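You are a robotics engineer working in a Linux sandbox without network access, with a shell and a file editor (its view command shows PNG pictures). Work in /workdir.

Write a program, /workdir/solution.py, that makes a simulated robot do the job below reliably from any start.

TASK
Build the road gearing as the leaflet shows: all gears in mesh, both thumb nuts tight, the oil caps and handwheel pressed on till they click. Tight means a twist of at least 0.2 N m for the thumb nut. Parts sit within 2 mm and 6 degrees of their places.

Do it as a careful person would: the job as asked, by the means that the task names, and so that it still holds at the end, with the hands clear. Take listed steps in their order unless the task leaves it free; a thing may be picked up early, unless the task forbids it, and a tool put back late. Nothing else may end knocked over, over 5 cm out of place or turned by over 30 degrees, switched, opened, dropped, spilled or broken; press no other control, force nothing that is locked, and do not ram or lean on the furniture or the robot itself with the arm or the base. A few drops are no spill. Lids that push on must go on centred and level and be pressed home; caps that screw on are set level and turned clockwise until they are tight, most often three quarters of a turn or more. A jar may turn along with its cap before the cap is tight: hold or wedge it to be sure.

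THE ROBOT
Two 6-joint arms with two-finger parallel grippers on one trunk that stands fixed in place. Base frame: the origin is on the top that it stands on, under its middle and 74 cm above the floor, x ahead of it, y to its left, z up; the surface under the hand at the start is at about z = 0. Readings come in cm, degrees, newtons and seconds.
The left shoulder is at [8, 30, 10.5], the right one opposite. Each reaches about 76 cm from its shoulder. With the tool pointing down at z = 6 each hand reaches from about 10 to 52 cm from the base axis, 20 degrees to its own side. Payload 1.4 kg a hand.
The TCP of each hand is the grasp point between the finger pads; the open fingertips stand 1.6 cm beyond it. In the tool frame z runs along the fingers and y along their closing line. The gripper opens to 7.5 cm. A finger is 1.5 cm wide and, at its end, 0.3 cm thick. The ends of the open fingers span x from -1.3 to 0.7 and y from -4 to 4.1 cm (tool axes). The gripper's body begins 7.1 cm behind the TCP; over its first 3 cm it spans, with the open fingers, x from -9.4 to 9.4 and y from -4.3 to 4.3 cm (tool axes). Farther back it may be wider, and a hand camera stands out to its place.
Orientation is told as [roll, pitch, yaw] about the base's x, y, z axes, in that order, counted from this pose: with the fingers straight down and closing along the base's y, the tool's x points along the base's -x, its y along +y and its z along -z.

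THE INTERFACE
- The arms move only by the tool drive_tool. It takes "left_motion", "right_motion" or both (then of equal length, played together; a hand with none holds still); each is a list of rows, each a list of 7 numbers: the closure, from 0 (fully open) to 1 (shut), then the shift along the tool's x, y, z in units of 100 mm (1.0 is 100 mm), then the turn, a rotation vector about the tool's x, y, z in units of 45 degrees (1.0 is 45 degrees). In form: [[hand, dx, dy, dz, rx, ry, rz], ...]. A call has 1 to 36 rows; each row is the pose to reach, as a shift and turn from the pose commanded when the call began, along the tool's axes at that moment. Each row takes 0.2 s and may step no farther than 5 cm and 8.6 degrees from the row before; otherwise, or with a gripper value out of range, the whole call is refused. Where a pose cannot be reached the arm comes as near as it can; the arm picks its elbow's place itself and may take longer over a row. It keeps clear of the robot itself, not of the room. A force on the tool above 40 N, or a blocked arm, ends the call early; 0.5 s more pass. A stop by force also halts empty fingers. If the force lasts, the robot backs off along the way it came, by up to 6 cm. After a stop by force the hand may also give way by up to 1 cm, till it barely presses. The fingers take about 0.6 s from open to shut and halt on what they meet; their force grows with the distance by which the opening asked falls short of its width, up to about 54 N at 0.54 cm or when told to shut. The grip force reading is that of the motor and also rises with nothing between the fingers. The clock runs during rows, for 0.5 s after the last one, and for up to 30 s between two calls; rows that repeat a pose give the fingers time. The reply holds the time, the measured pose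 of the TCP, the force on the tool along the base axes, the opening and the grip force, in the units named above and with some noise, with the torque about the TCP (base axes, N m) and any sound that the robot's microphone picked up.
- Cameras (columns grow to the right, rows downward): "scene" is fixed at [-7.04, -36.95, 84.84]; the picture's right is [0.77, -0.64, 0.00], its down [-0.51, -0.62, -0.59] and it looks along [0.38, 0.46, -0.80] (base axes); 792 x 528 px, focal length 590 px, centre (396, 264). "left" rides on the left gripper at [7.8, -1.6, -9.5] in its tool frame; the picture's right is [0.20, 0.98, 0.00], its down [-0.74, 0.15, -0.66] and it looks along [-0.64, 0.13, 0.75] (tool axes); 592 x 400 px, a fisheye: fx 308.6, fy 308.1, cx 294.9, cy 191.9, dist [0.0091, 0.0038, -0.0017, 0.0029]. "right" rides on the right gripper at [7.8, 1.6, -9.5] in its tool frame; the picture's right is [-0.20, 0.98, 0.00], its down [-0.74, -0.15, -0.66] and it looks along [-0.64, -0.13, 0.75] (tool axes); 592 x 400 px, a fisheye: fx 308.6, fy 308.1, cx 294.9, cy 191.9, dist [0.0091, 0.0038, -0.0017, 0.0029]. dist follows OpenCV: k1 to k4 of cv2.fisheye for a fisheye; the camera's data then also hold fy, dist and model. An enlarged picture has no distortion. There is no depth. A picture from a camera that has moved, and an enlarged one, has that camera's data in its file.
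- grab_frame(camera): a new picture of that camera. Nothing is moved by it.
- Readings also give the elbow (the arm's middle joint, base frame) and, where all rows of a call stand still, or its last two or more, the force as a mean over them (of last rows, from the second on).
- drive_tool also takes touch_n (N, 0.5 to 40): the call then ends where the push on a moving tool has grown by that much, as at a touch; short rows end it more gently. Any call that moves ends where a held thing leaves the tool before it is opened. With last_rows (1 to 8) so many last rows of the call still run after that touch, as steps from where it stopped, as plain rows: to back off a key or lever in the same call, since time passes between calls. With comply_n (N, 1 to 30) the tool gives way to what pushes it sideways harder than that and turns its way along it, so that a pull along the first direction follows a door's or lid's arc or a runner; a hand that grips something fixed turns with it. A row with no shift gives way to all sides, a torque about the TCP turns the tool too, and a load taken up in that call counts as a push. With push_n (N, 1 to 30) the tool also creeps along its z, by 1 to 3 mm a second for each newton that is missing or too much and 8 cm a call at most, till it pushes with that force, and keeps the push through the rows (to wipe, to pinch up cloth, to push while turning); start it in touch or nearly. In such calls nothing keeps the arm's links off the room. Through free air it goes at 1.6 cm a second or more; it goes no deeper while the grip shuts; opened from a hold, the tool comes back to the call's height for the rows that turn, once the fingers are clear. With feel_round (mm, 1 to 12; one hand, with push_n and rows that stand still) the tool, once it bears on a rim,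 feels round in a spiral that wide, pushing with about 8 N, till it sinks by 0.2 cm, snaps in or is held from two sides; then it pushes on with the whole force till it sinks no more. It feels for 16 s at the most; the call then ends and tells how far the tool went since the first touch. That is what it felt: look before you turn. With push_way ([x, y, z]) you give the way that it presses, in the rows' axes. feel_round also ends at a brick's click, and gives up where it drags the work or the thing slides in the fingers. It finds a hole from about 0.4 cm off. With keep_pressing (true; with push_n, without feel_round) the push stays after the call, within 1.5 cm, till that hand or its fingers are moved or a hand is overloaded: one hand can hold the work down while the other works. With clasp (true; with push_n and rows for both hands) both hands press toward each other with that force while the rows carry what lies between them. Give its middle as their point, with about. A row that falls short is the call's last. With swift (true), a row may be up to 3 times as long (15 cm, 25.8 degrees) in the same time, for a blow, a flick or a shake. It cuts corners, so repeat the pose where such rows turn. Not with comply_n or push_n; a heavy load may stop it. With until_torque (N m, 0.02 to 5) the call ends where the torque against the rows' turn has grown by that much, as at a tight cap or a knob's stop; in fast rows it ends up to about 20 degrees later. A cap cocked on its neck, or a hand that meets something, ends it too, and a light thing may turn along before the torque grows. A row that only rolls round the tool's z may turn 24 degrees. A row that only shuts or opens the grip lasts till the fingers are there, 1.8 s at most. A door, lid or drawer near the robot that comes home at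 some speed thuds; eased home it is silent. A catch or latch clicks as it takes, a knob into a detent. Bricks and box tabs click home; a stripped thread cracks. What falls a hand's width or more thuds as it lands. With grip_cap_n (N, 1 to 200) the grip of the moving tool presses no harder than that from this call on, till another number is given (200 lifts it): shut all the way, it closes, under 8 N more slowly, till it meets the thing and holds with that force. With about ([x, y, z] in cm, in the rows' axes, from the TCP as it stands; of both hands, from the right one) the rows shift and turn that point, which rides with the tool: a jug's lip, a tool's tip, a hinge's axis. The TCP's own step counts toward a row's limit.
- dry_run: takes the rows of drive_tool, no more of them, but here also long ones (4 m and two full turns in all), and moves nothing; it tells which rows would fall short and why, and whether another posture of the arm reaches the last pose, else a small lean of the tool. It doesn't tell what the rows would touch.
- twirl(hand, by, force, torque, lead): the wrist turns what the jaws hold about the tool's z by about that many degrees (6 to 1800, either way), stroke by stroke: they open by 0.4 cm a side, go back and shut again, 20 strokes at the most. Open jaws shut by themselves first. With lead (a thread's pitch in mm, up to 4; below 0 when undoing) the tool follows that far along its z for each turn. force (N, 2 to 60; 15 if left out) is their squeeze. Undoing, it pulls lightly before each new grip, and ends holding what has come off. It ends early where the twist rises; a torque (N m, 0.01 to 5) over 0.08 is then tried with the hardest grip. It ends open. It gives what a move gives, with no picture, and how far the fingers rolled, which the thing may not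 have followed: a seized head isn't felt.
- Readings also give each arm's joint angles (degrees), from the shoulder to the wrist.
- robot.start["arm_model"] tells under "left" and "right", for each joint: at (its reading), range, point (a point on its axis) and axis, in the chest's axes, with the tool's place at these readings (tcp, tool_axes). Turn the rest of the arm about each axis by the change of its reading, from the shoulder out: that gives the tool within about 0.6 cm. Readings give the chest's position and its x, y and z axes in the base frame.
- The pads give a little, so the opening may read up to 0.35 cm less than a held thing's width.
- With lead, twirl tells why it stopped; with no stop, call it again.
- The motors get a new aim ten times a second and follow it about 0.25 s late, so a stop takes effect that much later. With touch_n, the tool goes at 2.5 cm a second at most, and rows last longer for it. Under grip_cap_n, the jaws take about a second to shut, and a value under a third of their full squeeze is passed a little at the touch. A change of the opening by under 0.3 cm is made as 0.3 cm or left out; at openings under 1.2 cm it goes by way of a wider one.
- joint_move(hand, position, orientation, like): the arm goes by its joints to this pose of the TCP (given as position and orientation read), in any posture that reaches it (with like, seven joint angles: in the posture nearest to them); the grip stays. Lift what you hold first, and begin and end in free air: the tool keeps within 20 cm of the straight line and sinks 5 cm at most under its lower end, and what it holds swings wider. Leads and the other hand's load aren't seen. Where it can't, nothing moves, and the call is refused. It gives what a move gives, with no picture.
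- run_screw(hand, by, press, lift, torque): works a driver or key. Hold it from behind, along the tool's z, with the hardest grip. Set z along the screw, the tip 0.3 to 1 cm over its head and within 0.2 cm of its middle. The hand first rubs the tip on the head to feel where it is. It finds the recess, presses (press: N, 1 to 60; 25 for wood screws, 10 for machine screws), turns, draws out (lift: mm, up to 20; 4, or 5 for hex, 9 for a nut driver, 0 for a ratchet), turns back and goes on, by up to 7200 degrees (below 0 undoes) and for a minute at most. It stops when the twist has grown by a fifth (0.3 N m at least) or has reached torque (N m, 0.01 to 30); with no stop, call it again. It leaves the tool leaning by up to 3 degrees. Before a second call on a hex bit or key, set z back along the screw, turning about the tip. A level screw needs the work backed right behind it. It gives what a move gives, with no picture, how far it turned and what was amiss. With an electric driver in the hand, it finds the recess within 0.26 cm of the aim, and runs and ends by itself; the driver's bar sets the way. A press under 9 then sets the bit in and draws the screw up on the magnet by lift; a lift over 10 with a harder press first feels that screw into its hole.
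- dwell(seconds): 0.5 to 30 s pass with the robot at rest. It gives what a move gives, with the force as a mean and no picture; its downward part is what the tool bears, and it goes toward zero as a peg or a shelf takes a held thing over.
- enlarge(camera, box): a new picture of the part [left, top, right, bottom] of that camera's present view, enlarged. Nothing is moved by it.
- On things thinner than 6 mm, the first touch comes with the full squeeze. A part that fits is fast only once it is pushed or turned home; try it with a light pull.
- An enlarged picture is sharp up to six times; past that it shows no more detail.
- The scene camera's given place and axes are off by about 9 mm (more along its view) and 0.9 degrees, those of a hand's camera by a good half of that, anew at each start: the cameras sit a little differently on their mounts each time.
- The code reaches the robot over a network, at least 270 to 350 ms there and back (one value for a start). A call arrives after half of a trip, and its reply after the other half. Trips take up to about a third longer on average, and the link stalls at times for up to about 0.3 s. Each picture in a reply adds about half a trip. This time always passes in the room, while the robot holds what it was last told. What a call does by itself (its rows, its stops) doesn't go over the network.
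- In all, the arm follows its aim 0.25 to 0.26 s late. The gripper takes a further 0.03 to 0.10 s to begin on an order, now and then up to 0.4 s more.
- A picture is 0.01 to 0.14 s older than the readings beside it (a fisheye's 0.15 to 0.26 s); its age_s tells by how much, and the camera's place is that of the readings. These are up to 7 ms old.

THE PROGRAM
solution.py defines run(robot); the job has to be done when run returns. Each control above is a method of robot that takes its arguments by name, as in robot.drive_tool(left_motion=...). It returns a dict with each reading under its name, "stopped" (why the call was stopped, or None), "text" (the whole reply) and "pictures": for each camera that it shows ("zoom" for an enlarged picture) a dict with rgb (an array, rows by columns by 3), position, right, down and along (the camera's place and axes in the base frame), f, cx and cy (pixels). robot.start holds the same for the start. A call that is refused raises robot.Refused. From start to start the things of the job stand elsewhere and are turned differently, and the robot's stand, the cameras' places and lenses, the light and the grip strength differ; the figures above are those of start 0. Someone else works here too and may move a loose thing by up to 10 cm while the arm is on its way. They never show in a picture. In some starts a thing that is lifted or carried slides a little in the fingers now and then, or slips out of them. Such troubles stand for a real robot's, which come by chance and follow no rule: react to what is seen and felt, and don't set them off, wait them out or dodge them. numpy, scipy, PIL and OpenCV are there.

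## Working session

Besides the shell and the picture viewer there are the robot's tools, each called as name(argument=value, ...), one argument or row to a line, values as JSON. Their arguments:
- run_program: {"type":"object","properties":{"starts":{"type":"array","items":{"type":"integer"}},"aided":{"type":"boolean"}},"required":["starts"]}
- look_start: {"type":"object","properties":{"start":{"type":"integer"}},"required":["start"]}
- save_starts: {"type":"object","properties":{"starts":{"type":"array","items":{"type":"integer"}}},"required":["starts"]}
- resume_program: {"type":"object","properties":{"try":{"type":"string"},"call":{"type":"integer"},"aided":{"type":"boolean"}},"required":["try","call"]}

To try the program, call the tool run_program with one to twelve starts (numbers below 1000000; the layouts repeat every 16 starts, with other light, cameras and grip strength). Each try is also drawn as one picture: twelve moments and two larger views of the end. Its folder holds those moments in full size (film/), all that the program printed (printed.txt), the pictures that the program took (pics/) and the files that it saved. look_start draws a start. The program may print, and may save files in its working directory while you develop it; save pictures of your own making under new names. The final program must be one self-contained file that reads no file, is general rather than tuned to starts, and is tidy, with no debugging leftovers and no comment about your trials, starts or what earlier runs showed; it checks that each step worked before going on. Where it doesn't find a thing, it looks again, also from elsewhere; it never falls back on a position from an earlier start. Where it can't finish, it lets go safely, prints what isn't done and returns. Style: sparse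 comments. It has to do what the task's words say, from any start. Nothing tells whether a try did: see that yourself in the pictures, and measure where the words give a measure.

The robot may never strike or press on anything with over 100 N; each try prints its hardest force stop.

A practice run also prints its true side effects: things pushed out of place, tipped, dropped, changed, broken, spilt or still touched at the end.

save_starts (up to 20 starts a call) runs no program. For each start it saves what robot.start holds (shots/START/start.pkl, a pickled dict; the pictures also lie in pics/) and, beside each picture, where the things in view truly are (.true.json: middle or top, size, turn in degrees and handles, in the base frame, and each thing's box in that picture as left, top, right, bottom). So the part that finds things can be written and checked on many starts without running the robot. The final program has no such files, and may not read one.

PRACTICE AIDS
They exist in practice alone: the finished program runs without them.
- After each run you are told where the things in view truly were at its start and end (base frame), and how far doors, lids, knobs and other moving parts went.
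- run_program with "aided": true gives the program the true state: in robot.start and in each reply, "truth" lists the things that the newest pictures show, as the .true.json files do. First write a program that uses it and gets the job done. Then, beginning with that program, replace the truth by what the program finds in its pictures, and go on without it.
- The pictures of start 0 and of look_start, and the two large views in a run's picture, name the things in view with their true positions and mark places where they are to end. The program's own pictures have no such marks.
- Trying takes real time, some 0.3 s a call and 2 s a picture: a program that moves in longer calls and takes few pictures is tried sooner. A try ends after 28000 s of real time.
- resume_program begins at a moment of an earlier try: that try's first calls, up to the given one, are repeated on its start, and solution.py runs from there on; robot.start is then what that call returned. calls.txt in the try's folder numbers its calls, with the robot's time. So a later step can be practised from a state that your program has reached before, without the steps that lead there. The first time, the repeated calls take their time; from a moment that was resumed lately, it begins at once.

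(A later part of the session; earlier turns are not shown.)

```bash
cd /workdir && cat src/60_hands.py | sed -n 360,680p
```

```text
    R = spin(EZ, yaw) @ spin(EX, roll) @ spin(EY, pitch) @ DOWN
    poses = pose(R, point) @ pose(p=-PAD - np.stack([0.3 * s[:, 3] * ~(endwise & (kind is CAP)), 0 * yaw, 0.2 + 0.2 * s[:, 4]], 1))
    holds = inv(poses) @ pose(spin(EZ, askew), point) @ pose(p=-point) @ T
    openings = np.minimum(np.round((widths + spare + 1.1 * np.abs(askew)) * 5) / 5, FULL_GAP)
    costs = (pitch / (35 * DEG)) ** 2 + 4 * np.abs(roll) + 2 * np.abs(askew) + endwise + np.abs(s[:, 3]) * 0.5 + 0.7 * s[:, 4]
    costs += 12 * np.abs(holds[:, 1, 2]) * ~endwise
    if upside_down(kind, T):
        costs += 25 * np.arccos(-holds[:, 2, 2].clip(-1, 1)) + 20 * np.abs(roll)
    for opening in np.unique(openings):
        some, hand = np.flatnonzero(openings == opening), balls(opening)
        costs[some[(kind.solid.at(T).distance(apply(poses[some], hand[:, :3]), 4.0) - hand[:, 3]).min(1) < 0.03]] = np.inf
    return (a[costs < np.inf] for a in (poses, holds, widths, openings, costs))


def next_postures(kind, T):
    """Sets of postures in which to lay down a part that is at T. A squat one is let go aslant, to fall the rest of a quarter turn."""
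    if not lies(kind, T):
        return postures(kind)[:1]
    return postures(kind)[kind is CAP:2] + [tipped(kind, 20)] * (kind in (SHORT, TALL, NUT, WHEEL))


def cheapest(plans):
    return min(filter(None, plans), key=lambda plan: plan.cost, default=None)


def best_plan(part, takes, puts):
    """The cheapest grasp that one of the takes shares with a put of the same arm, or None."""
    grasps, plans = grasps_of(part.kind), []
    for take, put in itertools.product(takes, puts):
        cost = take.cost + put.cost + grasps.cost
        k = cost.argmin()
        if take.arm is put.arm and cost[k] < np.inf:
            plans.append(Plan(take.arm, part, take.T, put.T, grasps.width[k], take.poses[k], put.poses[k], cost[k],
                              inv(grasps.G[k]), grasps.width[k] + take.spare + 0.1))
    return cheapest(plans)


class Hands(Lookout):
    """Takes parts, carries them and puts them down."""

    def takes(self, part, solid):
        for spare in (1.1, 0.6):
            ways = [way_to_hold(arm, part.kind, T, solid, self.way_out(part), spare)
                    for arm in self.arms for T in equivalents(part.kind, part.T)]
            ways = [way for way in ways if way.cost.min() < np.inf]
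            if ways:
                break
        return ways

    def way_out(self, part):
        """How far a part must be lifted to come free."""
        on_pin = part.kind not in (AXLE, PINION) and BED.distance(part.centre * [1, 1, 0] + 3 * EZ) < 0.3
        return max(3.0, 11.2 - part.T[2, 3]) if on_pin else 3.0

    def spare_places(self, part, sets):
        """Poses for a part on the bare table in these sets of postures, the roomy ones near the bed first."""
        kind, step = part.kind, 12
        known = self.furniture + self.things(part) + sum(map(stand_solid, self.arms), self.fence)
        P = self.cells[::step, ::step][swell(self.bare, -4 * min(kind.extent + 0.5, 4))[::step, ::step]]
        turns = yaws(45, 360) if kind is BRIDGE else np.concatenate([poses[::max(len(poses) // 9, 1)] for poses in sets])
        poses = (pose(p=P)[:, None] @ turns).reshape(-1, 4, 4)
        space = known.distance(apply(poses, kind.skin[::3]), 5.0).min(1)
        cost = norm(poses[:, :2, 3]) / 6 - space + 2 * scatter(len(poses))[:, part.moves % 7]
        poses = list(poses[space > 2.0][np.argsort(cost[space > 2.0])])
        if kind is BRIDGE and self.rest is not None and norm(part.centre - self.rest[:3, 3] - 1.6 * EZ) > 0.6:
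            rests = self.rest @ yaws(180, 360) @ pose(p=1.2 * EZ)
            poses = [T for T in rests if self.things(part).distance(apply(T, kind.skin)).min() > 0.5] + poses
        return poses

    def relay(self, part, takes, onward):
        """The best plan to put a part down elsewhere; onward tells what it costs to go on from there."""
        kind, solid, found = part.kind, self.solid(part), []
        for T in self.spare_places(part, next_postures(kind, part.T))[:500]:
            rest = onward(T if kind is BRIDGE else on_level(kind, T))
            if rest < np.inf:
                plan = best_plan(part, takes, [way_to_hold(w.arm, kind, T, solid, 3.0, 0.8, w.cost < np.inf) for w in takes])
                if plan:
                    plan.cost = 0.5 * plan.cost + rest + 3
                    found.append(plan)
            if len(found) == 6:
                break
        return cheapest(found)

    def resting_place(self, arm, part, hold, gap, onward=lambda T: 0):
        """A spare place for a part that is held so, and the tool's pose there."""
        kind, gap, solid, found = part.kind, min(gap + 0.8, FULL_GAP), self.solid(part), []
        hand, spins = balls(gap), np.eye(4)[None] if kind is BRIDGE else yaws(5, 360)

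        def options():
            for goal in self.spare_places(part, postures(kind)[:2])[:1500]:
                poses = goal @ spins @ inv(hold)
                poses = poses[(np.abs(poses[:, 2, 1]) < 0.4) & (poses[:, 2, 2] < 0.1)]
                poses = poses[(apply(poses, hand[:, :3])[..., 2] > hand[:, 3]).all(1)]
                if len(poses):
                    yield goal, poses
        for goal, poses in itertools.islice(options(), 150):
            cost = reach_costs(arm, poses, solid, np.full(len(poses), gap), (0.0, 3.5)) + 2 * poses[:, 2, 2]
            if cost.min() < np.inf:
                found.append((0.5 * cost.min() + min(onward(goal), 30) + 2 * (lies(kind, goal) != (kind is CAP)), goal, poses[cost.argmin()]))
            if sum(f[0] < 20 for f in found) == 6:
                break
        return min(found, key=lambda f: f[0])[1:] if found else self.righting_place(arm, part, hold, gap)

    def righting_place(self, arm, part, hold, gap):
        """Where to let a part that is held so touch the table as near to upright as can be, and the tool's pose there."""
        kind = part.kind
        A = grid(around(12), np.arange(-66, 67, 3) * DEG, [0, 1, 2, 3])
        poses = pose(spin(EZ, A[:, 0]) @ spin(EY, A[:, 1]) @ DOWN) @ pose(p=-apply(hold, kind.middle))
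        poses = shifted(poses, (A[:, 2:] - apply(poses @ hold, kind.skin)[..., 2].min(1, keepdims=True)) * EZ)
        tilt, options = np.arccos((poses @ hold)[:, 2, 2].clip(-1, 1)), []
        falls_back = np.maximum(tilt - (102 if kind.extent < 2 else 84) * DEG, 0)
        for place in self.spare_places(part, postures(kind)[:1])[:25]:
            there = shifted(poses, place[:3, 3] * [1, 1, 0])
            cost = 0.2 * reach_costs(arm, there, self.solid(part), np.full(len(A), gap), (0.0, 3.5)) + (tilt + 3 * falls_back) / (10 * DEG) + A[:, 2]
            options.append((cost.min(), there[cost.argmin()]))
        cost, T = min(options, key=lambda o: o[0], default=(np.inf, None))
        return (T @ hold, T) if cost < np.inf else (None, None)

    def rescue(self, part, give, onward=lambda T: 0, without=None):
        """A plan that takes a part from an awkward place by any grasp at all, give nearer to other things than usual."""
        kind, plans = part.kind, []
        T = equivalents(kind, part.T)[0]
        poses, holds, widths, openings, costs = odd_grasps(kind, T, 0.7 - give)
        lift, solid = hover_lift(kind, T, poses, self.way_out(part) - 1), self.solid(part, without).widened(-give)
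        for arm in self.arms:
            cost = costs + 2 * reach_costs(arm, poses, solid, openings, (0.0, lift, lift / 2), give)
            for k in (k for k in np.argsort(cost)[:3] if cost[k] < np.inf):
                goal, place = self.resting_place(arm, part, holds[k], widths[k], onward)
                if goal is not None:
                    plans.append(Plan(arm, part, T, goal, widths[k], poses[k], place, cost[k], holds[k], openings[k]))
                    break
        return cheapest(plans)

    def unblock(self, part, give):
        """A plan that moves away a loose neighbour which keeps the fingers from a part, or None."""
        def gap_to(other, T=None):
            return other.kind.solid.at(other.T if T is None else T).distance(part.centre, 12.0)
        for other in sorted((p for p in self.parts if p is not part and not p.seat and gap_to(p) < 7), key=gap_to):
            if self.takes(part, self.solid(part, other)) or part.kind is not BRIDGE and self.rescue(part, give, without=other):
                def onward(T):
                    return 0 if gap_to(other, T) > 8 else np.inf
                plan = self.relay(other, self.takes(other, self.solid(other)), onward)
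                if plan:
                    return plan
        return None

    def plan(self, parts, seat):
        """The next move that brings one of the parts toward the seat, or None."""
        kind, takes, puts = seat.kind, {}, {}
        wanted = np.abs(grasps_of(kind).pitch) <= 30 if kind is NUT else grasps_of(kind).pitch > -50
        for part in parts:
            solid = self.solid(part)
            takes[part] = self.takes(part, solid)
            puts[part] = [way_to_hold(arm, kind, seat.T, solid, seat.entry - seat.z + 1.5, 0.8, wanted) for arm in self.arms]

        def onward(part, T):
            plan = best_plan(part, [way_to_hold(w.arm, kind, T, self.solid(part), 3.0, 1.1, w.cost < np.inf) for w in puts[part]], puts[part])
            return plan.cost if plan else np.inf
        best = cheapest(best_plan(part, takes[part], puts[part]) for part in parts)
        if best:
            best.seat = seat if np.allclose(best.goal, seat.T) else None
            if best.cost < 8 or best.part.moves >= 2:
                return best
        for part in sorted(filter(takes.get, parts), key=lambda p: p.moves):
            best = cheapest((best, self.relay(part, takes[part], functools.partial(onward, part))))
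            if best:
                return best
        for give, part in itertools.product((0.0, 0.15, 0.3), parts):
            best = kind is not BRIDGE and self.rescue(part, give, functools.partial(onward, part)) or self.unblock(part, give)
            if best:
                log('RESCUE', give, best.part.kind.name, 'opening', best.opening, 'width', best.width)
                return best
        return None

    def fetch(self, plan):
        """Takes the part as planned. False if a closer look calls for a new plan."""
        arm, part, kind = plan.arm, plan.part, plan.part.kind
        lift = hover_lift(kind, part.T, plan.pick, self.way_out(part) - 1) * EZ
        while arm.slack(arm.inverse(shifted(plan.pick, lift + 0.5 * EZ))) > 3 * DEG and lift[2] < self.way_out(part):
            lift = lift + 0.5 * EZ
        arm.opening = min(plan.opening, FULL_GAP)
        self.go(arm, arm.inverse(shifted(plan.pick, lift)))
        known, tumbled = part.sure, part.tumbled
        self.recheck(arm, part)
        pick = carried_over(kind, plan.start, part.T, plan.pick)
        if part.kind is not kind or part.tumbled != tumbled or not known and norm(pick[:3, 3] - plan.pick[:3, 3]) > 0.7:
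            return False
        arm.approach(shifted(pick, lift - 0.7 * EZ), PAD, 0.12, 2)
        for touch in (9, 13):
            stopped = arm.sink(pick, 1.0, touch_n=touch)
            if norm(arm.T[:3, 3] - pick[:3, 3]) < 0.18:
                break
        log('  descent', arm.T[:3, 3] - pick[:3, 3], 'F', arm.get('contact_force'))
        if stopped == UNREACHED and norm(arm.T[:3, 3] - pick[:3, 3]) > 0.3:
            arm.shunned.append(arm.inverse(pick))
            raise Trouble(f'the {kind.name} is out of reach')
        if norm(arm.T[:3, 3] - pick[:3, 3]) < 0.5:
            arm.grip(0, 200 if kind is BRIDGE else 30)
        log('  gap', arm.gap, 'of', plan.width, 'force', arm.get('finger_force'), arm.get('contact_force'))
        if abs(arm.gap - plan.width + 0.1) > 0.38:
            arm.grip(plan.opening)
            arm.lift(lift[2])
            self.forget(part)
            raise Trouble(f'the fingers missed the {kind.name}')
        # The closing fingers centre the part between them.
        arm.load, arm.held_gap, arm.hold = part, arm.gap, inv(arm.T) @ pick @ plan.hold
        arm.hold[1, 3] -= (inv(arm.T) @ pick)[1, 3]
        if kind.wheels:
            arm.hold = arm.hold @ pose(spin(EZ, heading((inv(arm.T @ arm.hold) @ part.T)[:3, 0])))
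        part.moves, self.homes[kind] = part.moves + 1, [part.T] + [seat.T for seat in [plan.seat] if seat]
        arm.lift(lift[2])
        return True

    def study_hold(self, arm):
        """Measures how the load sits in the fingers, in which it may have slid or swung. False if it can't be made out."""
        part, kind = arm.load, arm.load.kind
        view = self.close_view(arm, kind, arm.T @ arm.hold, 1.8)
        tool, blocked = view.T @ inv(arm.mount()), self.blocker(view, part)
        held, across = tool @ arm.hold, tool[:3, 1]

        def fit_from(T, swing=0.08):
            return locate(view, kind, T, [0.4, 0.1, 0.4, 0.02, swing, 0.02], [0.15, 0.06, 0.12, 0.012, 0.6 * swing, 0.012], blocked, tool[:3, :3])
        best, down = fit_from(held), unit(across[2] * across - EZ)
        slid = [shifted(held, d * down) for d in (0.7, 1.4, 2.1, -0.7)]
        swung = [turned(S, apply(tool, PAD), across, a * DEG) for S in (held, slid[0]) for a in (-13, 13, -27, 27, -42, 42)]
        for starts, swing, good in ((slid, 0.08, 0.56), (swung, 0.14, 0.46)):
            if best.score < good:
                fits = [fit_from(T, swing) for T in starts]
                fits = [fit for fit in fits if fit.score > best.score + 0.04 and kind.solid.at(fit.T).distance(apply(tool, TIP * EZ)) < 0.3]
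                best = max([best, *fits], key=lambda fit: fit.score)
        note('hold', view, kind, best)
        log('  hold', best.score, 'foot', (inv(tool) @ best.T)[:3, 3] - arm.hold[:3, 3], 'turn', rotvec((inv(tool) @ best.T @ inv(arm.hold))[:3, :3]) / DEG)
        if best.score > 0.3:
            arm.hold = inv(tool) @ best.T
        return best.score > 0.3

    def aimed(self, arm, T, like, mate=None):
        """The tool pose near like that holds the load at T; mate is the heading wanted for one of its teeth."""
        kind, held = arm.load.kind, like @ arm.hold
        if kind is BRIDGE:
            return T @ inv(arm.hold)
        R = aligning(held[:3, 2], T[:3, 2]) @ held[:3, :3]
        if mate is not None:
            R = spin(EZ, wrap(mate - heading(R[:, 0]), 2 * np.pi / kind.wheels[0][0])) @ R
        return pose(R, T[:3, 3]) @ inv(arm.hold)

    def line_up(self, arm, T, points):
        """Brings points of the tool to their places at T by sight, since the joints' play doesn't show in their readings."""
        for _ in range(4):
            arm.approach(T, points)
            self.sight(arm)
            off = apply(arm.T, points) - apply(T, points)
            log('  at', off)
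            if norm(off[:, :2]).max() < (0.07 if slanted(T) else 0.1) or off[:, 2].max() > 0.45:
                break
        return off[:, 2].max() < 0.45

    def lower(self, arm, T, within, touches=(7, 10, 12)):
        """Lowers the load till the tool is at T or it bears on something. Gives the height that is left."""
        for k, touch in enumerate(touches):
            arm.sink(shifted(T, -(0.25 + 0.3 * k) * EZ), 0.35, touch_n=touch, learn=0, rest=2)
            left = ((arm.T - T) @ arm.hold)[2, 3]
            log('  lower', ((arm.T - T) @ arm.hold)[:3, 3], 'F', arm.get('contact_force'), 'M', arm.get('moment'))
            if left < within:
                break
        return left

    def wiggle(self, arm, T, radius):
        """Rubs the load round in a spiral, turning it to and fro, while the tool aims at T."""
        a, foot = np.linspace(0, 1, 60), (T @ arm.hold)[:3, 3]
        size = radius * np.sin(np.pi * a) ** 0.5
        poses = turned(T, foot, EZ, size * np.sin(6 * np.pi * a) / max(arm.load.kind.extent, 3))
        arm.trace(np.concatenate([[arm.T], shifted(poses, size[:, None] * ring(4 * np.pi * a))]), pace=0.25, learn=0)

    def rise(self, arm):
        """Lifts the hand and its load straight up till they are clear."""
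        poses = shifted(arm.T, np.arange(0, 10, 0.5)[:, None] * EZ)
        Q = arm.inverse(poses @ inv(arm.fix))
        Q = Q[np.cumprod(arm.slack(Q) > DEG) > 0]
        best = np.minimum(room(arm, Q, self.solid(), arm.gap, True), 1.0).argmax() if len(Q) else 0
        if best:
            arm.lift(0.5 * best)

    def open_wide(self, arm):
        solid = self.solid()
        arm.grip(next((gap for gap in (FULL_GAP, 6.0, 4.5) if room(arm, arm.q[None], solid, gap)[0] > 0.3), arm.opening))

    def let_go(self, arm, T, lift=3.0):
        """Opens the fingers from the load, which is taken to stay at T, and lifts them clear."""
        part, arm.load = arm.load, None
        part.T = T
        arm.command = arm.command @ twist(0.6 * untwist(inv(arm.command) @ arm.reading()))
        arm.drive([arm.command] * 2)
        arm.grip(arm.gap + 1.0)
        arm.lift(hover_lift(part.kind, T, arm.T, lift))

    def set_down(self, arm, goal, like):
        part = arm.load
        self.go(arm, arm.inverse(shifted(like, hover_lift(part.kind, goal, like, 3.0) * EZ)))
        self.study_hold(arm)
        T = self.aimed(arm, goal, like)
        arm.approach(shifted(T, 0.9 * EZ), PAD, 0.2, 2)
        self.lower(arm, T, 0.05, (5, 7))
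        part.sure, part.tumbled = False, may_topple(part.kind, goal)
        self.let_go(arm, shifted(goal, ((arm.T - T) @ arm.hold)[:3, 3] * [1, 1, 0]))

    def put_away(self, arm):
        """Frees a hand of its load on some spare place."""
        goal, place = self.resting_place(arm, arm.load, arm.hold, arm.gap)
        if goal is None:
            raise Trouble(f'there is no place for the {arm.load.kind.name}')
        self.set_down(arm, goal, place)
```

```bash
cd /workdir && cat src/70_job.py
```

```text
# ---------------------------------------------------------------- the job

THREAD_START, THREAD_LEAD, TIGHT = 9.3, 0.125, 0.3
FINGERTIP = np.array([0.03, 0.0, TIP])


def leaflet_seats():
    """The seats in the leaflet's order."""
    return ([Seat(PINION, BUSH_Y[0], 2.06, 3.6)] + [Seat(AXLE, y, 2.0, 3.6) for y in BUSH_Y[1:]]
            + [Seat(SHORT, BUSH_Y[2], 3.6, 8.5), Seat(TALL, BUSH_Y[3], 3.6, 8.5)]
            + [Seat(kind, y, z, 8.5) for kind, y, z in zip((DOUBLE, DOUBLE, FINAL), BUSH_Y[1:], (3.6, 4.6, 5.6))]
            + [Seat(PILLAR, y, 2.6, STUD_TOP) for y in STUD_Y] + [Seat(BRIDGE, 0.0, 7.8, 10.15)]
            + [Seat(NUT, y, THREAD_START, STUD_TOP) for y in STUD_Y]
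            + [Seat(WHEEL, BUSH_Y[0], 9.3, 10.2)] + [Seat(CAP, y, 8.73, 9.28) for y in BUSH_Y[1:]])


def about_seat(seat, G, turn, z):
    """Tool poses for the grasp G on a seat's part, turned and at the height z."""
    return pose(spin(EZ, turn), np.multiply.outer(z, EZ) + seat.y * EY) @ G


class Job(Hands):
    """Builds the gearing seat by seat."""

    def __init__(self, robot):
        super().__init__(robot)
        self.seats, self.tooth = leaflet_seats(), 0.0

    def loose(self, kind):
        return [p for p in self.parts if p.kind is kind and not p.seat]

    def laden(self):
        return next((arm for arm in self.arms if arm.load), None)

    def complete(self, seat):
        troubles = 0
        for _ in range(40):
            try:
                if self.laden():
                    self.put_away(self.laden())
                elif seat.part is None:
                    self.advance(seat)
                elif seat.kind is NUT:
                    self.screw(seat)
                elif seat.kind in (WHEEL, CAP):
                    self.press(seat)
                else:
                    seat.done = True
            except (Trouble, ValueError, self.robot.Refused) as why:
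                log('TROUBLE', why, '' if isinstance(why, Trouble) else traceback.format_exc())
                troubles += 3 if seat.kind in self.missing() and 'found' in str(why) else 1
                self.recover(seat)
                if troubles >= 12:
                    raise Trouble(str(why)) from why
            if seat.done:
                for arm in self.arms:
                    arm.shunned, arm.caution = [], CAUTION
                return
        raise Trouble(f'the {seat.kind.name} could not be brought to its place')

    def advance(self, seat):
        """Makes one move toward filling a seat."""
        kind, parts = seat.kind, self.loose(seat.kind)
        unsure = [p for p in parts if (lies(kind, p.T) or p.tumbled) and not p.sure]
        if not parts and kind not in self.missing():
            self.tell_apart(kind)
        elif not parts:
            self.search(kind)
            if kind in self.missing():
                raise Trouble(f'the {kind.name} is not to be found')
            for part in self.loose(kind):
                if np.allclose(part.T, seat.T):
                    self.confirm(self.active(), seat, part)
        elif unsure:
            self.inspect(unsure[0])
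        else:
            plan = self.plan(parts, seat)
            if plan is None:
                self.forget(parts[0])
                raise Trouble(f'there is no way to take the {kind.name}')
            log('MOUNT' if plan.seat else 'RELAY', plan.part.kind.name, seat.y, plan.arm.name, 'cost', plan.cost, 'from', plan.part.centre, 'to', plan.goal[:3, 3], 'slant', np.arccos(-np.array([plan.pick[2, 2], plan.place[2, 2]]).clip(-1, 1)) / DEG, 't', self.robot.t)
            if not self.fetch(plan):
                return
            if plan.seat:
                self.insert(plan)
            else:
                self.set_down(plan.arm, plan.goal, plan.place)

    def tell_apart(self, kind):
        """Looks which of its too many look-alikes is a part of this kind."""
        doubles = self.loose(RIVAL[kind])
        for double in doubles:
            double.sure = False
            self.inspect(double)
            if self.loose(kind):
                return
        self.forget(doubles[-1])
        self.last_seen[kind] = self.last_seen[RIVAL[kind]]
        raise Trouble(f'the {kind.name} cannot be told from the {RIVAL[kind].name}')

    def insert(self, plan):
        """Puts the load into its seat."""
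        arm, part, seat, like = plan.arm, plan.part, plan.seat, plan.place
        kind, up = seat.kind, seat.entry - seat.z
        points = [[0, y, 0] for y in STUD_Y] if kind is BRIDGE else [[0, 0, 0]]
        mate = (12 * (-np.pi / 2 - self.tooth) - np.pi) / 28 + np.pi / 2 if kind in (DOUBLE, FINAL) else None
        if kind is NUT:
            G = inv(seat.T) @ like
            start, end = self.stroke(arm, seat, G, (0.0, up + 1.5))
            like = about_seat(seat, G, start, seat.z)
        self.go(arm, arm.inverse(shifted(like, (up + 1.5) * EZ)))
        arm.clicked = False
        for attempt in range(10 if slanted(like) else 5):
            self.sight(arm)
            made_out = self.study_hold(arm)
            T = self.aimed(arm, seat.T, like, mate)
            if not made_out or not room(arm, arm.inverse(T)[None], self.solid(), arm.gap)[0] > -0.35:
                raise Trouble(f'the {kind.name} has shifted too far in the fingers')
            if slanted(like) and attempt > 1:
                T = shifted(T, 0.06 * attempt ** 0.5 * ring(2.4 * attempt))
            if self.line_up(arm, shifted(T, (up + 0.35) * EZ), apply(arm.hold, points)):
                if self.start_thread(arm, seat, T, start - end, attempt) if kind is NUT else self.engage(arm, seat, T, attempt):
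                    break
            arm.move(shifted(T, max(up + 0.9, (arm.T - T)[2, 3] + 0.5) * EZ), pace=1.0, learn=0)
        else:
            raise Trouble(f'the {kind.name} does not go on')
        self.let_go(arm, seat.T @ pose(spin(EZ, heading((arm.T @ arm.hold)[:3, 0]))), up + 1.5)
        self.confirm(arm, seat, part)
        seat.done = arm.clicked and kind in (WHEEL, CAP)

    def engage(self, arm, seat, T, attempt):
        """Lowers the load into its seat, wiggling it where it catches. True if it got there."""
        up = seat.entry - seat.z
        within = min(0.67 * up, 0.42)
        if slanted(T):
            off = self.peck(arm, shifted(T, up * EZ))
            if off[2] > -min(0.3 * up, 0.45) or norm(off[:2]) > 0.3 - 0.3 * off[2]:
                return False
            T = shifted(T, off * [1, 1, 0])
        left = self.lower(arm, T, within)
        for radius in (0.25 + 0.05 * attempt, 0.35 + 0.05 * attempt):
            if within < left < up + 0.5:
                self.wiggle(arm, shifted(T, (left - 0.35) * EZ), radius)
                left = self.lower(arm, T, within)
        if left <= within and up < 2:
            # The hand may also have sunk because the part gave way in the fingers.
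            self.study_hold(arm)
            off = (arm.T @ arm.hold - seat.T)[:3, 3]
            return norm(off[:2]) < 0.5 and off[2] < within + 0.35
        return left <= within

    def peck(self, arm, T):
        """Pushes the load plumb down at T, where a slanted hand would else slide off. Gives how far from there it ends."""
        arm.sink(shifted(T, -0.2 * EZ), 0.25, learn=0)
        log('  touch', ((arm.T - T) @ arm.hold)[:3, 3], arm.get('contact_force'))
        arm.lean(arm.read_joints(arm.command), arm.hold[:3, 3], np.minimum(np.arange(1, 9) * 0.45, 2.7))
        log('  peck', ((arm.T - T) @ arm.hold)[:3, 3], arm.get('contact_force'))
        return ((arm.T - T) @ arm.hold)[:3, 3]

    def confirm(self, arm, seat, part):
        """Looks whether a part sits in its seat. One that doesn't counts as loose again."""
        kind, seat.part, part.seat = seat.kind, None, None
        for again in (False, True):
            if again:
                arm = self.stand_over(part.centre, 24 if kind is BRIDGE else 16, shun=[(arm.T @ arm.mount())[:3, 3]])
            self.open_wide(arm)
            self.sight(arm)
            view = self.close_view(arm, kind, part.T, 1.5)
            blocked = self.blocker(view, part)
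            fit = locate(view, kind, part.T, [0.2, 0.2, 1.0 if again else 0.6, 0, 0, 0], [0.08, 0.08, 0.5, 0.04, 0.04, 0.003], blocked)
            off, tilt = fit.T[:3, 3] - seat.T[:3, 3], angle_between(fit.T[:3, 2], EZ)
            note('placed', view, kind, fit)
            log('  placed', off, 'tilt', tilt / DEG, fit.score)
            if fit.score > kind.likely and norm(off[:2]) < 0.35 and (-0.9 if kind is NUT else -0.4) < off[2] < 0.35 and tilt * max(kind.extent, 4) < 0.45:
                break
        else:
            if fit.score <= kind.likely and kind.extent < 2:
                fit = locate(view, kind, part.T, [0.6, 0.6, 0.8, 0.45, 0.45, 0], [0.4, 0.4, 0.6, 0.3, 0.3, 0.003], blocked, effort=5000)
                note('cocked', view, kind, fit)
            part.T, part.sure = fit.T, False
            if fit.score <= kind.likely:
                self.forget(part)
            raise Trouble(f'the {kind.name} is not in its place')
        seat.part, part.seat, part.tumbled = part, seat, False
        part.T = seat.T if kind is BRIDGE else seat.T @ pose(spin(EZ, heading(fit.T[:3, 0])), (kind is NUT) * off[2] * EZ)
        if kind in (PINION, DOUBLE):
            self.tooth = heading(fit.T[:3, 0]) + (tooth_phase(view, fit.T, kind, kind.wheels[1], blocked)[0] if kind is DOUBLE else 0)
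        return arm, fit.T

    def stroke(self, arm, seat, G, lifts):
        """The turns between which an arm can go farthest round a nut with the grasp G, clockwise."""
        turns = around(72)
        poses = about_seat(seat, G, turns, np.full(72, seat.z - 0.7 * (seat.part is not None)))
        free = reach_costs(arm, poses, self.solid(seat.part), np.full(72, 3.7), lifts) < np.inf
        steady = np.abs(np.diff(arm.inverse(poses), axis=0, append=arm.inverse(poses[:1]))).max(1) < 20 * DEG
        runs = [np.cumprod(np.roll(free & np.roll(free, -1) & steady, -k)).sum() for k in range(72)]
        if not max(runs):
            raise Trouble(f'the {arm.name} hand cannot turn the {seat.kind.name}')
        return turns[np.argmax(runs)] + min(max(runs), 48) * turns[1], turns[np.argmax(runs)]

    def start_thread(self, arm, seat, T, by, attempt):
        """Sets the nut on its stud and turns it. True if the thread then holds against a light pull."""
        G = inv(seat.T) @ T
        self.lower(arm, T, 0.0, (5,))
        if attempt:
            self.wiggle(arm, shifted(arm.T, -0.3 * EZ), 0.15 + 0.05 * attempt)
        z = (arm.T @ arm.hold)[2, 3]
        arm.trace(about_seat(seat, G, np.linspace(0, -by, 100), np.full(100, min(z, seat.z + 0.1) - 0.3)), pace=2, learn=0, rest=2)
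        before = arm.T
        arm.move(shifted(before, 0.8 * EZ), pace=0.4, learn=0, rest=2)
        risen = (arm.T - before)[2, 3]
        log('  thread', z, (before @ arm.hold)[:3, 3] - seat.T[:3, 3], 'risen', risen, arm.get('contact_force'))
        if risen < 0.3:
            arm.move(before, pace=0.4, learn=0)
        else:
            arm.trace(about_seat(seat, G, np.linspace(-by, 0, 100), np.full(100, seat.entry + 0.8)), pace=2)
        return risen < 0.3

    def screw(self, seat):
        """Runs a nut down its stud stroke by stroke, and tightens it."""
        part, grasps, options = seat.part, grasps_of(NUT), []
        for arm, k in itertools.product(self.arms, np.flatnonzero((np.abs(grasps.pitch) <= 24) & (grasps.cost == 0))):
            with contextlib.suppress(Trouble):
                start, end = self.stroke(arm, seat, grasps.G[k], (0.0, 0.7, 3.5))
                options.append((start - end - abs(grasps.pitch[k]) * 2 * DEG, arm, grasps.G[k], start, end))
        if not options:
            raise Trouble('no hand can turn the thumb nut')
        _, arm, G, start, end = max(options, key=lambda o: o[0])
        log('SCREW', arm.name, (start - end) / DEG, 'slant', np.arccos(min(-G[2, 2], 1)) / DEG, 't', self.robot.t)
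        arm.opening = 3.7
        self.go(arm, arm.inverse(about_seat(seat, G, (start + end) / 2, part.T[2, 3] + 2.8)))
        self.sight(arm)
        z, middle, tight = part.T[2, 3], (start + end) / 2, False

        def swing(to, pace=2, sunk=0.0, **options):
            """Turns the tool about the stud. Gives why it stopped, if it did, and the turn that it has then."""
            def turn():
                return middle + wrap(heading((arm.T @ inv(G))[:3, 0]) - middle)
            return arm.trace(about_seat(seat, G, np.linspace(turn(), to, 100), np.full(100, z - sunk)), pace, **options), turn()
        arm.move(about_seat(seat, G, middle, z), pace=1.0, touch_n=8)
        for _ in range(int(12 * 2 * np.pi / (start - end))):
            swing(start)
            arm.grip(0, 30)
            if abs(arm.gap - NUT.width(1)) > 0.4:
                break
            stopped, turn = swing(end, sunk=0.15, learn=0, until_torque=0.15, rest=2)
            z = max(z - THREAD_LEAD * (start - turn) / (2 * np.pi), 8.6)
            log('  stroke', (start - turn) / DEG, z, (arm.T @ inv(G))[:3, 3] - [0, seat.y, 0], 'F', arm.get('contact_force'), 'M', arm.get('moment'))
            arm.grip(3.7)
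            if stopped:
                swing(middle + 15 * DEG)
                tight = self.tighten(arm, about_seat(seat, G, middle + 15 * DEG, z), seat)
            if tight:
                break
        arm.grip(3.7)
        arm.lift(3.0)
        part.T = pose(p=[0, seat.y, z])
        self.confirm(arm, seat, part)
        seat.done = tight and part.T[2, 3] < 8.85

    def tighten(self, arm, T, seat):
        """Twists a nut with the hardest grip from the tool pose T on. True if it takes the torque of a tight one."""
        def swing(a, b, **options):
            arm.trace(turned(T, seat.y * EY, EZ, -np.linspace(a, b, 30) * DEG), 0.3, learn=0, **options)
        arm.grip(0, 200)
        peak = 0.0
        for turn in range(4, 36, 4):
            swing(turn - 4, turn, rest=3)
            peak = max(peak, arm.get('moment')[2])
            log('  tighten', arm.get('moment'), arm.get('finger_force'))
            if peak > TIGHT + 0.07:
                break
        swing(turn, turn - 2)
        arm.grip(3.7)
        return peak > TIGHT

    def press(self, seat):
        """Pushes a part home with the fingertips, harder and harder till it clicks."""
        part, options = seat.part, []
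        A = grid(around(24), np.arange(-12, 13, 6) * DEG, np.array([-8, 0, 8]) * DEG)
        R = spin(EZ, A[:, 0]) @ spin(EY, A[:, 1]) @ spin(EX, A[:, 2]) @ DOWN
        poses = pose(R, apply(seat.T, seat.kind.height * EZ) - R @ FINGERTIP)
        for arm in self.arms:
            cost = reach_costs(arm, poses, self.solid(part), np.full(len(R), 0.5), (0.0, 2.5))
            for k in np.flatnonzero(cost < np.inf):
                q = arm.inverse(poses[k])
                strain = arm.strain(q, FINGERTIP, -30 * EZ)
                if arm.slack(q + strain) > 3 * DEG:
                    options.append((cost[k] + (norm(strain) + norm(A[k, 1:]) ** 2 / (8 * DEG)) / (8 * DEG), arm, poses[k]))
        if not options:
            raise Trouble(f'no hand can press on the {seat.kind.name}')
        cost, arm, T = min(options, key=lambda o: o[0])
        log('PRESS', seat.kind.name, arm.name, cost, 't', self.robot.t)
        arm.opening = 3.0
        self.go(arm, arm.inverse(shifted(T, 2.5 * EZ)))
        self.sight(arm)
        arm.grip(0.5, 60)
        arm.approach(shifted(T, 0.5 * EZ), FINGERTIP, 0.08)
        arm.sink(shifted(T, -0.2 * EZ), 0.3, learn=0, rest=2)
        q, arm.clicked = arm.read_joints(arm.command), False
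        for force in range(4, 37, 4):
            stopped = arm.lean(q, FINGERTIP, [force - 3, force - 2, force - 1, force, force, force])
            off = apply(arm.T, FINGERTIP) - apply(T, FINGERTIP)
            log('  lean', force, off, arm.get('contact_force'), arm.clicked)
            if stopped or arm.clicked or norm(off[:2]) > 0.5:
                break
        if not stopped:
            arm.lean(q, FINGERTIP, np.linspace(force, 0, 8))
        arm.move(shifted(T, 2.5 * EZ), learn=0)
        seat.presses += force == 36
        self.confirm(arm, seat, part)
        seat.done = arm.clicked or seat.presses == 2

    def recover(self, seat):
        """Gets the hands free and clear after a step that went wrong."""
        for arm in self.arms:
            with contextlib.suppress(Trouble, ValueError, self.robot.Refused):
                part, arm.load = arm.load, None
                if part:
                    arm.grip(0)
                    part.T = arm.T @ arm.hold
                if part and arm.gap > arm.held_gap - 0.5:
                    arm.load = part
                elif arm.opening == 0:
                    arm.grip(arm.gap + 1.2)
                self.rise(arm)
                if arm.load:
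                    continue
                if part and part.kind is seat.kind and norm(part.T[:2, 3] - seat.T[:2, 3]) < 1:
                    part.T = seat.T
                    self.confirm(arm, seat, part)
                elif part:
                    self.forget(part)

    def build(self):
        try:
            if self.cells is None:
                self.survey()
            for seat in self.seats:
                if not seat.done:
                    self.complete(seat)
        except (Trouble, ValueError, self.robot.Refused) as why:
            log('FAILED', traceback.format_exc())
            print(f'Stopped, as {why}. Not done:', ', '.join(seat.kind.name for seat in self.seats if not seat.done))
        for arm in self.arms * 3:
            with contextlib.suppress(Trouble, ValueError, self.robot.Refused):
                if arm.load:
                    self.put_away(arm)
                self.park(arm)


def run(robot):
    Job(robot).build()
```

```bash
cd /workdir && cat src/59_stray.py src/57_chart.py
```

```text
# ---------------------------------------------------------------- parts in any posture

def all_postures(kind, n=220):
    """Poses round the origin with the part's axis pointing every way."""
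    k = np.arange(n // 2 + 1 if kind.two_ended else n + 1)
    return pose(spin(EZ, 2.4 * k) @ spin(EY, np.arccos(1 - 2 * k / n))) @ pose(p=-kind.middle)


@functools.cache
def resting_tilts(kind):
    """The tilts of its axis at which a part can rest on a level top."""
    r, low, high = np.array(kind.drums).T
    weight, tilts = r ** 2 * (high - low), np.arange(-1, 182) * DEG
    rim = np.concatenate([kind.outline, np.stack([r, low], 1), np.stack([r, high], 1)]) - [0, weight @ (low + high) / 2 / weight.sum()]
    height = (np.outer(np.abs(np.sin(tilts)), rim[:, 0]) - np.outer(np.cos(tilts), rim[:, 1])).max(1)
    return np.array([tilts[k] for k in range(1, 182) if height[k] <= height[max(k - 8, 0):k + 9].min()])


def unrest(kind, T):
    """How far a part's tilt is beyond the nearest one at which it can rest."""
    off = np.arccos(T[..., 2, 2].clip(-1, 1))[..., None] - resting_tilts(kind)
    return np.take_along_axis(off, np.abs(off).argmin(-1)[..., None], -1)[..., 0]


def may_topple(kind, T):
    """Whether a part that is let go at T may end in another posture."""
    if kind is BRIDGE:
        return False
    return abs(unrest(kind, T)) > 3 * DEG or apply(T, kind.skin)[:, 2].min() > 0.2 or kind in (NUT, WHEEL) and lies(kind, T)


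def come_to_rest(kind, T):
    """The pose tipped about the part's middle to the nearest tilt at which it can rest."""
    level = spin(EZ, heading(T[..., :3, 2]))
    R = level @ spin(EY, -unrest(kind, T)) @ np.swapaxes(level, -1, -2) @ T[..., :3, :3]
    return pose(R, apply(T, kind.middle)) @ pose(p=-kind.middle)


def on_level(kind, T, level=0.0):
    """The pose that a part settles to from T on a level top."""
    T = come_to_rest(kind, T)
    return shifted(T, (level - apply(T, kind.skin)[:, 2].min()) * EZ)


def overturned(kind, T):
    """The part's pose with its other end up and its widest stretch in the same place."""
    _, low, high = max(kind.drums)
    return T @ pose(spin(EX, np.pi), (low + high) * EZ)


def distinct(kind, scored, apart, angle, n):
    """The best n of some (score, pose) pairs that differ in place or posture."""
    kept = []
    for score, T in sorted(scored, key=lambda s: -s[0]):
        if len(kept) < n and all(norm(apply(T - S, kind.middle)) > apart or angle_between(T[:3, 2], S[:3, 2]) > angle for _, S in kept):
            kept.append((score, T))
    return kept


class Clue:
    """What one view tells of where a part of some kind is."""

    def __init__(self, bench, view, kind, target, reach):
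        self.view, self.kind, self.blocked = view, kind, bench.blocker(view)
        self.chart = chart = bench.chart(view, target, reach + kind.extent + 3, 0.1)
        colour = np.max([chart.shows[c] * (0.4 if c == 'bright' else 1) for c in kind.colours], 0)
        alike = sum((p.kind.solid.at(p.T) for p in bench.parts if set(p.kind.colours) & set(kind.colours)), bench.marks)
        colour = np.where(chart.stamp(alike, 0.2), 0.5 * colour, colour)
        self.colour = np.float32(np.where(view.shows(view.project(chart.P)), colour, 0.3))
        self.usual = {k: np.mean([len(outline_of(k, view)(T).X) for T in shifted(all_postures(kind, 8), target)]) + 1 for k in (kind, kind.blurred)}

    def colour_at(self, X, blur=0.0):
        return self.view.sample(self.chart.behind(X), cv2.GaussianBlur(self.colour, (0, 0), blur / self.chart.step) if blur else self.colour)

    def merits(self, kind, poses, blur, blocked=None):
        """For each of some similar poses: the edges that it explains, and how much more of the part's colour lies inside it than round it."""
        T = poses[len(poses) // 2]
        c = outline_of(kind, self.view, blocked)(T)
        if len(c.X) < 8:
            return np.zeros(len(poses))
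        some = np.argsort(scatter(len(c.X))[:, 0])[:60 if len(poses) > 1 else None]
        X, D = c.X[some], c.D[some]
        edges = edge_scores(self.view, poses, Contour(X, D), blur * self.view.scale(T[:3, 3]))
        ray = unit(X - apply(inv(T), self.view.T[:3, 3]))
        beside = X + np.array([-1, 1])[:, None, None] * max(1.5 * blur, 0.2) * unit(np.cross(D, ray))
        covered = (kind.solid.distance(beside[:, :, None] + np.linspace(-2, 2, 17)[:, None] * kind.radius * ray[:, None], 0.1) < 0.05).any(2)
        weight = np.where(covered, 1 / max(covered.sum(), 1), -1 / max((~covered).sum(), 1))
        return (edges - 0.15) * (len(c.X) / self.usual[kind]) ** 0.7 + 0.6 * self.colour_at(apply(poses, beside.reshape(-1, 3))) @ weight.ravel()


class Hunt:
    """The search for a part, however it lies, in several views of a place. Homes are poses in which it sits in a hole or on a pin."""

    def __init__(self, bench, views, kind, target, reach, homes=()):
        self.kind, self.target, self.reach, self.ground = kind, target, reach, bench.ground()
        self.homes = [T for T in homes if np.abs(T[:2, 3] - target[:2]).max() < reach
                      and all(p.kind is not kind or norm(p.centre - apply(T, kind.middle)) > 1 for p in bench.parts)]
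        self.clues = [Clue(bench, view, kind, target, reach) for view in views]

    def oddness(self, poses):
        """How unlikely poses are, as the part would sink into the ground, float over it or topple."""
        X = apply(poses, self.kind.skin[1:])
        gaps = self.ground.distance(X, 2.0)
        propped = ((gaps < 0.45) & (X[..., 2] - X[..., 2].min(-1, keepdims=True) > gaps + 0.5)).any(-1)
        toppling = np.where(propped, 0.3, 1) * np.minimum(np.abs(unrest(self.kind, poses)) / (20 * DEG), 1)
        rare = np.abs(poses[..., 2, 2]) > 0.5 if self.kind is CAP else (poses[..., 2, 2] < -0.5) & bool(self.kind.wheels)
        taken = self.ground.distance(apply(poses, self.kind.middle)) < -0.3
        odd = np.maximum(np.abs(gaps.min(-1) - 0.1) - 0.45, 0) + 0.15 * toppling + 0.08 * rare + taken
        return np.min([odd] + [np.maximum(norm(apply(poses - T, self.kind.skin)).mean(-1) - 0.5, 0) for T in self.homes], 0)

    def rough_poses(self):
        """Poses within reach of the target in which the part rests on the ground and matches all clues."""
        kind, target, step = self.kind, self.target, float(np.clip(self.kind.extent / 8, 0.22, 0.36))
        across, up = np.arange(-self.reach - kind.extent - 1, self.reach + kind.extent + 1, step), np.arange(-5, 18, step)
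        P = grid(target[0] + across, target[1] + across, up)
        gap, strides = self.ground.distance(P, kind.extent + 1), [len(across) * len(up), len(up), 1]
        centres = np.flatnonzero((gap < kind.extent + 0.4) & (P[:, 2] > 0.2) & (P[:, 2] < 13) & (np.abs(P - target)[:, :2].max(1) < self.reach))
        colour = sum(clue.colour_at(P[centres], 0.5 * kind.radius) for clue in self.clues)
        centres, found = centres[np.argsort(9 * (gap[centres] < -0.7) - colour)[:4000]], []
        for T in all_postures(kind):
            least = gap[centres[:, None] + np.round(apply(T, kind.skin[1:]) / step).astype(int) @ strides].min(1)
            poses = shifted(T, P[centres[(least > -0.5) & (least < 0.6)][:400]])
            if len(poses) > 1:
                merits = np.mean([clue.merits(kind.blurred, poses, 0.8 * step) for clue in self.clues], 0) - 0.2 * abs(unrest(kind, T))
                found += [(merits[k], poses[k]) for k in np.argsort(-merits)[:2]]
        return [T for _, T in distinct(kind, found, 0.8, 25 * DEG, 24)]

    def polished(self, T, at_rest=False):
        """The pose near T that matches all clues best, with its merit."""
        kind = self.kind
        for size in (0.45, 0.3, 0.2, 0.13):
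            d = scatter(201)[:, :6] * size * np.array([1, 1, 1, 1 / kind.extent, 1 / kind.extent, 0])
            poses = T @ pose(p=kind.middle) @ twist(d) @ pose(p=-kind.middle)
            poses = come_to_rest(kind, poses) if at_rest else poses
            blur = max(0.5 * size, 0.2 * bool(kind.wheels))
            merits = np.mean([clue.merits(kind.blurred, poses, blur, clue.blocked) for clue in self.clues], 0) - self.oddness(poses)
            T = poses[merits.argmax()]
        return merits.max(), T

    def fitted(self, merit, T):
        """Fits the part to all views in turn, as each may be a little off in where it was taken from."""
        doubt, merits = np.array([0.3, 0.3, 0.3, 0.15, 0.15, 0.15]), []
        for clue in self.clues * 2:
            T = locate(clue.view, self.kind, T, [0.45, 0.45, 0.2, 0, 0, 0], doubt, clue.blocked, effort=600).T
            doubt = np.maximum(0.7 * doubt, [0.15, 0.15, 0.1, 0.05, 0.05, 0.05])
            merits.append(clue.merits(self.kind, T[None], 0.04, clue.blocked)[0])
        return np.mean(merits[len(self.clues):]) - self.oddness(T) + 0.5 * merit, T

    def findings(self, hints=()):
        """Poses with their merits, the best first; hints are poses to try besides."""
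        kind, rough = self.kind, self.rough_poses()
        found = distinct(kind, map(self.polished, rough + self.homes), 0.5, 20 * DEG, 6)
        found += [self.polished(T, True) for T in [T for T in rough if abs(T[2, 2]) < 0.25 and abs(unrest(kind, T)) < 15 * DEG][:3]]
        found += [self.polished(overturned(kind, T)) for _, T in found[:2] if not kind.two_ended]
        found += [(self.polished(T)[0], T) for T in hints]
        return sorted(itertools.starmap(self.fitted, found), key=lambda f: -f[0])

    def settled(self, T):
        """The pose made exact where the part is at home or rests on a level top. With it, whether it is."""
        kind = self.kind
        for home in self.homes:
            if np.abs(T[2, 2] * home[2, 2]) > 0.98 and norm(apply(T - home, kind.middle)) < 0.6:
                return home, True
        for level in (0.0, 2.0, PLATE[2]):
            R = on_level(kind, T, level)
            borne = self.ground.distance(apply(R, kind.skin), 1.0).min() < 0.15
            if borne and norm(apply(R - T, kind.skin)).mean() < 0.3 + 0.25 * (level == 0) and abs(unrest(kind, T)) < 12 * DEG:
                return R, True
        return shifted(T, max(-apply(T, kind.skin)[:, 2].min(), 0) * EZ), False
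# ---------------------------------------------------------------- charts of the table

def ramp(x, level, width):
    return np.clip((x - level) / width + 0.5, 0, 1)


def swell(mask, cells):
    size = 2 * int(round(abs(cells))) + 1
    shape = cv2.getStructuringElement(cv2.MORPH_ELLIPSE, (size, size))
    return (cv2.dilate if cells > 0 else cv2.erode)(np.uint8(mask), shape) > 0


class Chart:
    """A picture laid out on the level plane through middle."""

    def __init__(self, view, middle, half, step):
        marks = np.arange(-int(half / step), int(half / step) + 1) * step
        self.view, self.middle, self.step, self.n = view, np.array(middle, float), step, len(marks)
        self.P = self.middle + np.stack([*np.meshgrid(marks, marks), np.zeros((self.n, self.n))], -1)
        uv, blur = view.project(self.P), 0.35 * step * view.scale(self.middle)
        self.seen = view.shows(uv) & (apply(inv(view.T), self.P)[..., 2] > 1)
        self.rgb = view.sample(uv, cv2.GaussianBlur(view.img, (0, 0), max(blur, 0.4)))
        self.shows = {}

    def sort_colours(self, plain):
        """Tells the materials by their colour against the table's, which most of the plain cells show."""
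        c = np.log(self.rgb + 10) @ np.float32([[1 / 3, 1, 0], [1 / 3, -1, 1], [1 / 3, 0, -1]])
        plain = plain & self.seen if (plain & self.seen).sum() > 50 else np.ones_like(plain)
        base = usual = np.median(c[plain], 0)
        for width in (0.25, 0.15):
            weight = np.float32(plain & (norm((c - base) * [0.5, 1.5, 1.5]) < width))[..., None]
            small = cv2.resize(np.dstack([c * weight, weight]), None, fx=0.25, fy=0.25, interpolation=cv2.INTER_AREA)
            sums = cv2.resize(cv2.GaussianBlur(small, (0, 0), 1.5 / self.step), (self.n, self.n))
            base = (sums[..., :3] + 0.01 * usual) / (sums[..., 3:] + 0.01)
        light, a, b = np.moveaxis(c - base, -1, 0)
        red, green = ramp(a - 0.6 * b, 0.28, 0.1), ramp(-a, 0.25, 0.06) * ramp(-b, -0.25, 0.1)
        self.shows = dict(red=red, green=green, yellow=ramp(b, 0.15, 0.08) * (1 - red), bright=ramp(light, 0.7, 0.15) * (1 - green),
                          gold=ramp(b + 0.25 * light, 0.3, 0.08) * ramp(light, -0.2, 0.2),
                          grey=ramp(-0.8 * a - 0.6 * b, 0.11, 0.05) * (1 - green),
                          wood=ramp(light, 0.15, 0.08) * ramp(-np.hypot(a, b), -0.13, 0.05),
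                          bare=ramp(-np.hypot(a, b), -0.1, 0.05) * ramp(-np.abs(light + 0.05), -0.25, 0.15))

    def blobs(self, colours):
        """The points of each patch of a part's size that shows these colours."""
        odd = self.seen & (sum(self.shows[c] for c in colours) > 0.5)
        count, labels = cv2.connectedComponents(np.uint8(swell(swell(odd, -1), 2)))
        return [X for X in (self.P[(labels == k) & odd] for k in range(1, count)) if 0.8 < len(X) * self.step ** 2 < 150]

    def behind(self, X):
        """The columns and rows of the cells that are in line with the points X."""
        eye = self.view.T[:3, 3]
        X = eye + (X - eye) * (self.middle[2] - eye[2]) / np.minimum(X[..., 2:] - eye[2], -2.0)
        return (X - self.P[0, 0])[..., :2] / self.step

    def stamp(self, solid, grow=0.0):
        """The cells that a solid hides."""
        mask = np.zeros((self.n, self.n), np.uint8)
        for X in solid.corners():
            cv2.fillConvexPoly(mask, cv2.convexHull(np.clip(4 * self.behind(X), -3e4, 3e4).round().astype(np.int32)), 1, shift=2)
        return swell(mask, grow / self.step)

    def scan(self, layers, turns):
        """Slides layers of (solid, evidence) over the chart in each of the turns. Gives the best area of evidence and its pose."""
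        best = -np.inf, None
        for T in shifted(turns, self.middle * [1, 1, 0]):
            total = sum(cv2.filter2D(np.float32(evidence * self.seen), -1, np.float32(self.stamp(solid.at(T))), borderType=cv2.BORDER_CONSTANT)
                        for solid, evidence in layers) * self.step ** 2
            if total.max() > best[0]:
                best = total.max(), shifted(T, self.P.reshape(-1, 3)[total.argmax()] - self.middle)
        return best


def yaws(step, last=180, first=0):
    return pose(spin(EZ, np.arange(first, last, step) * DEG))
```

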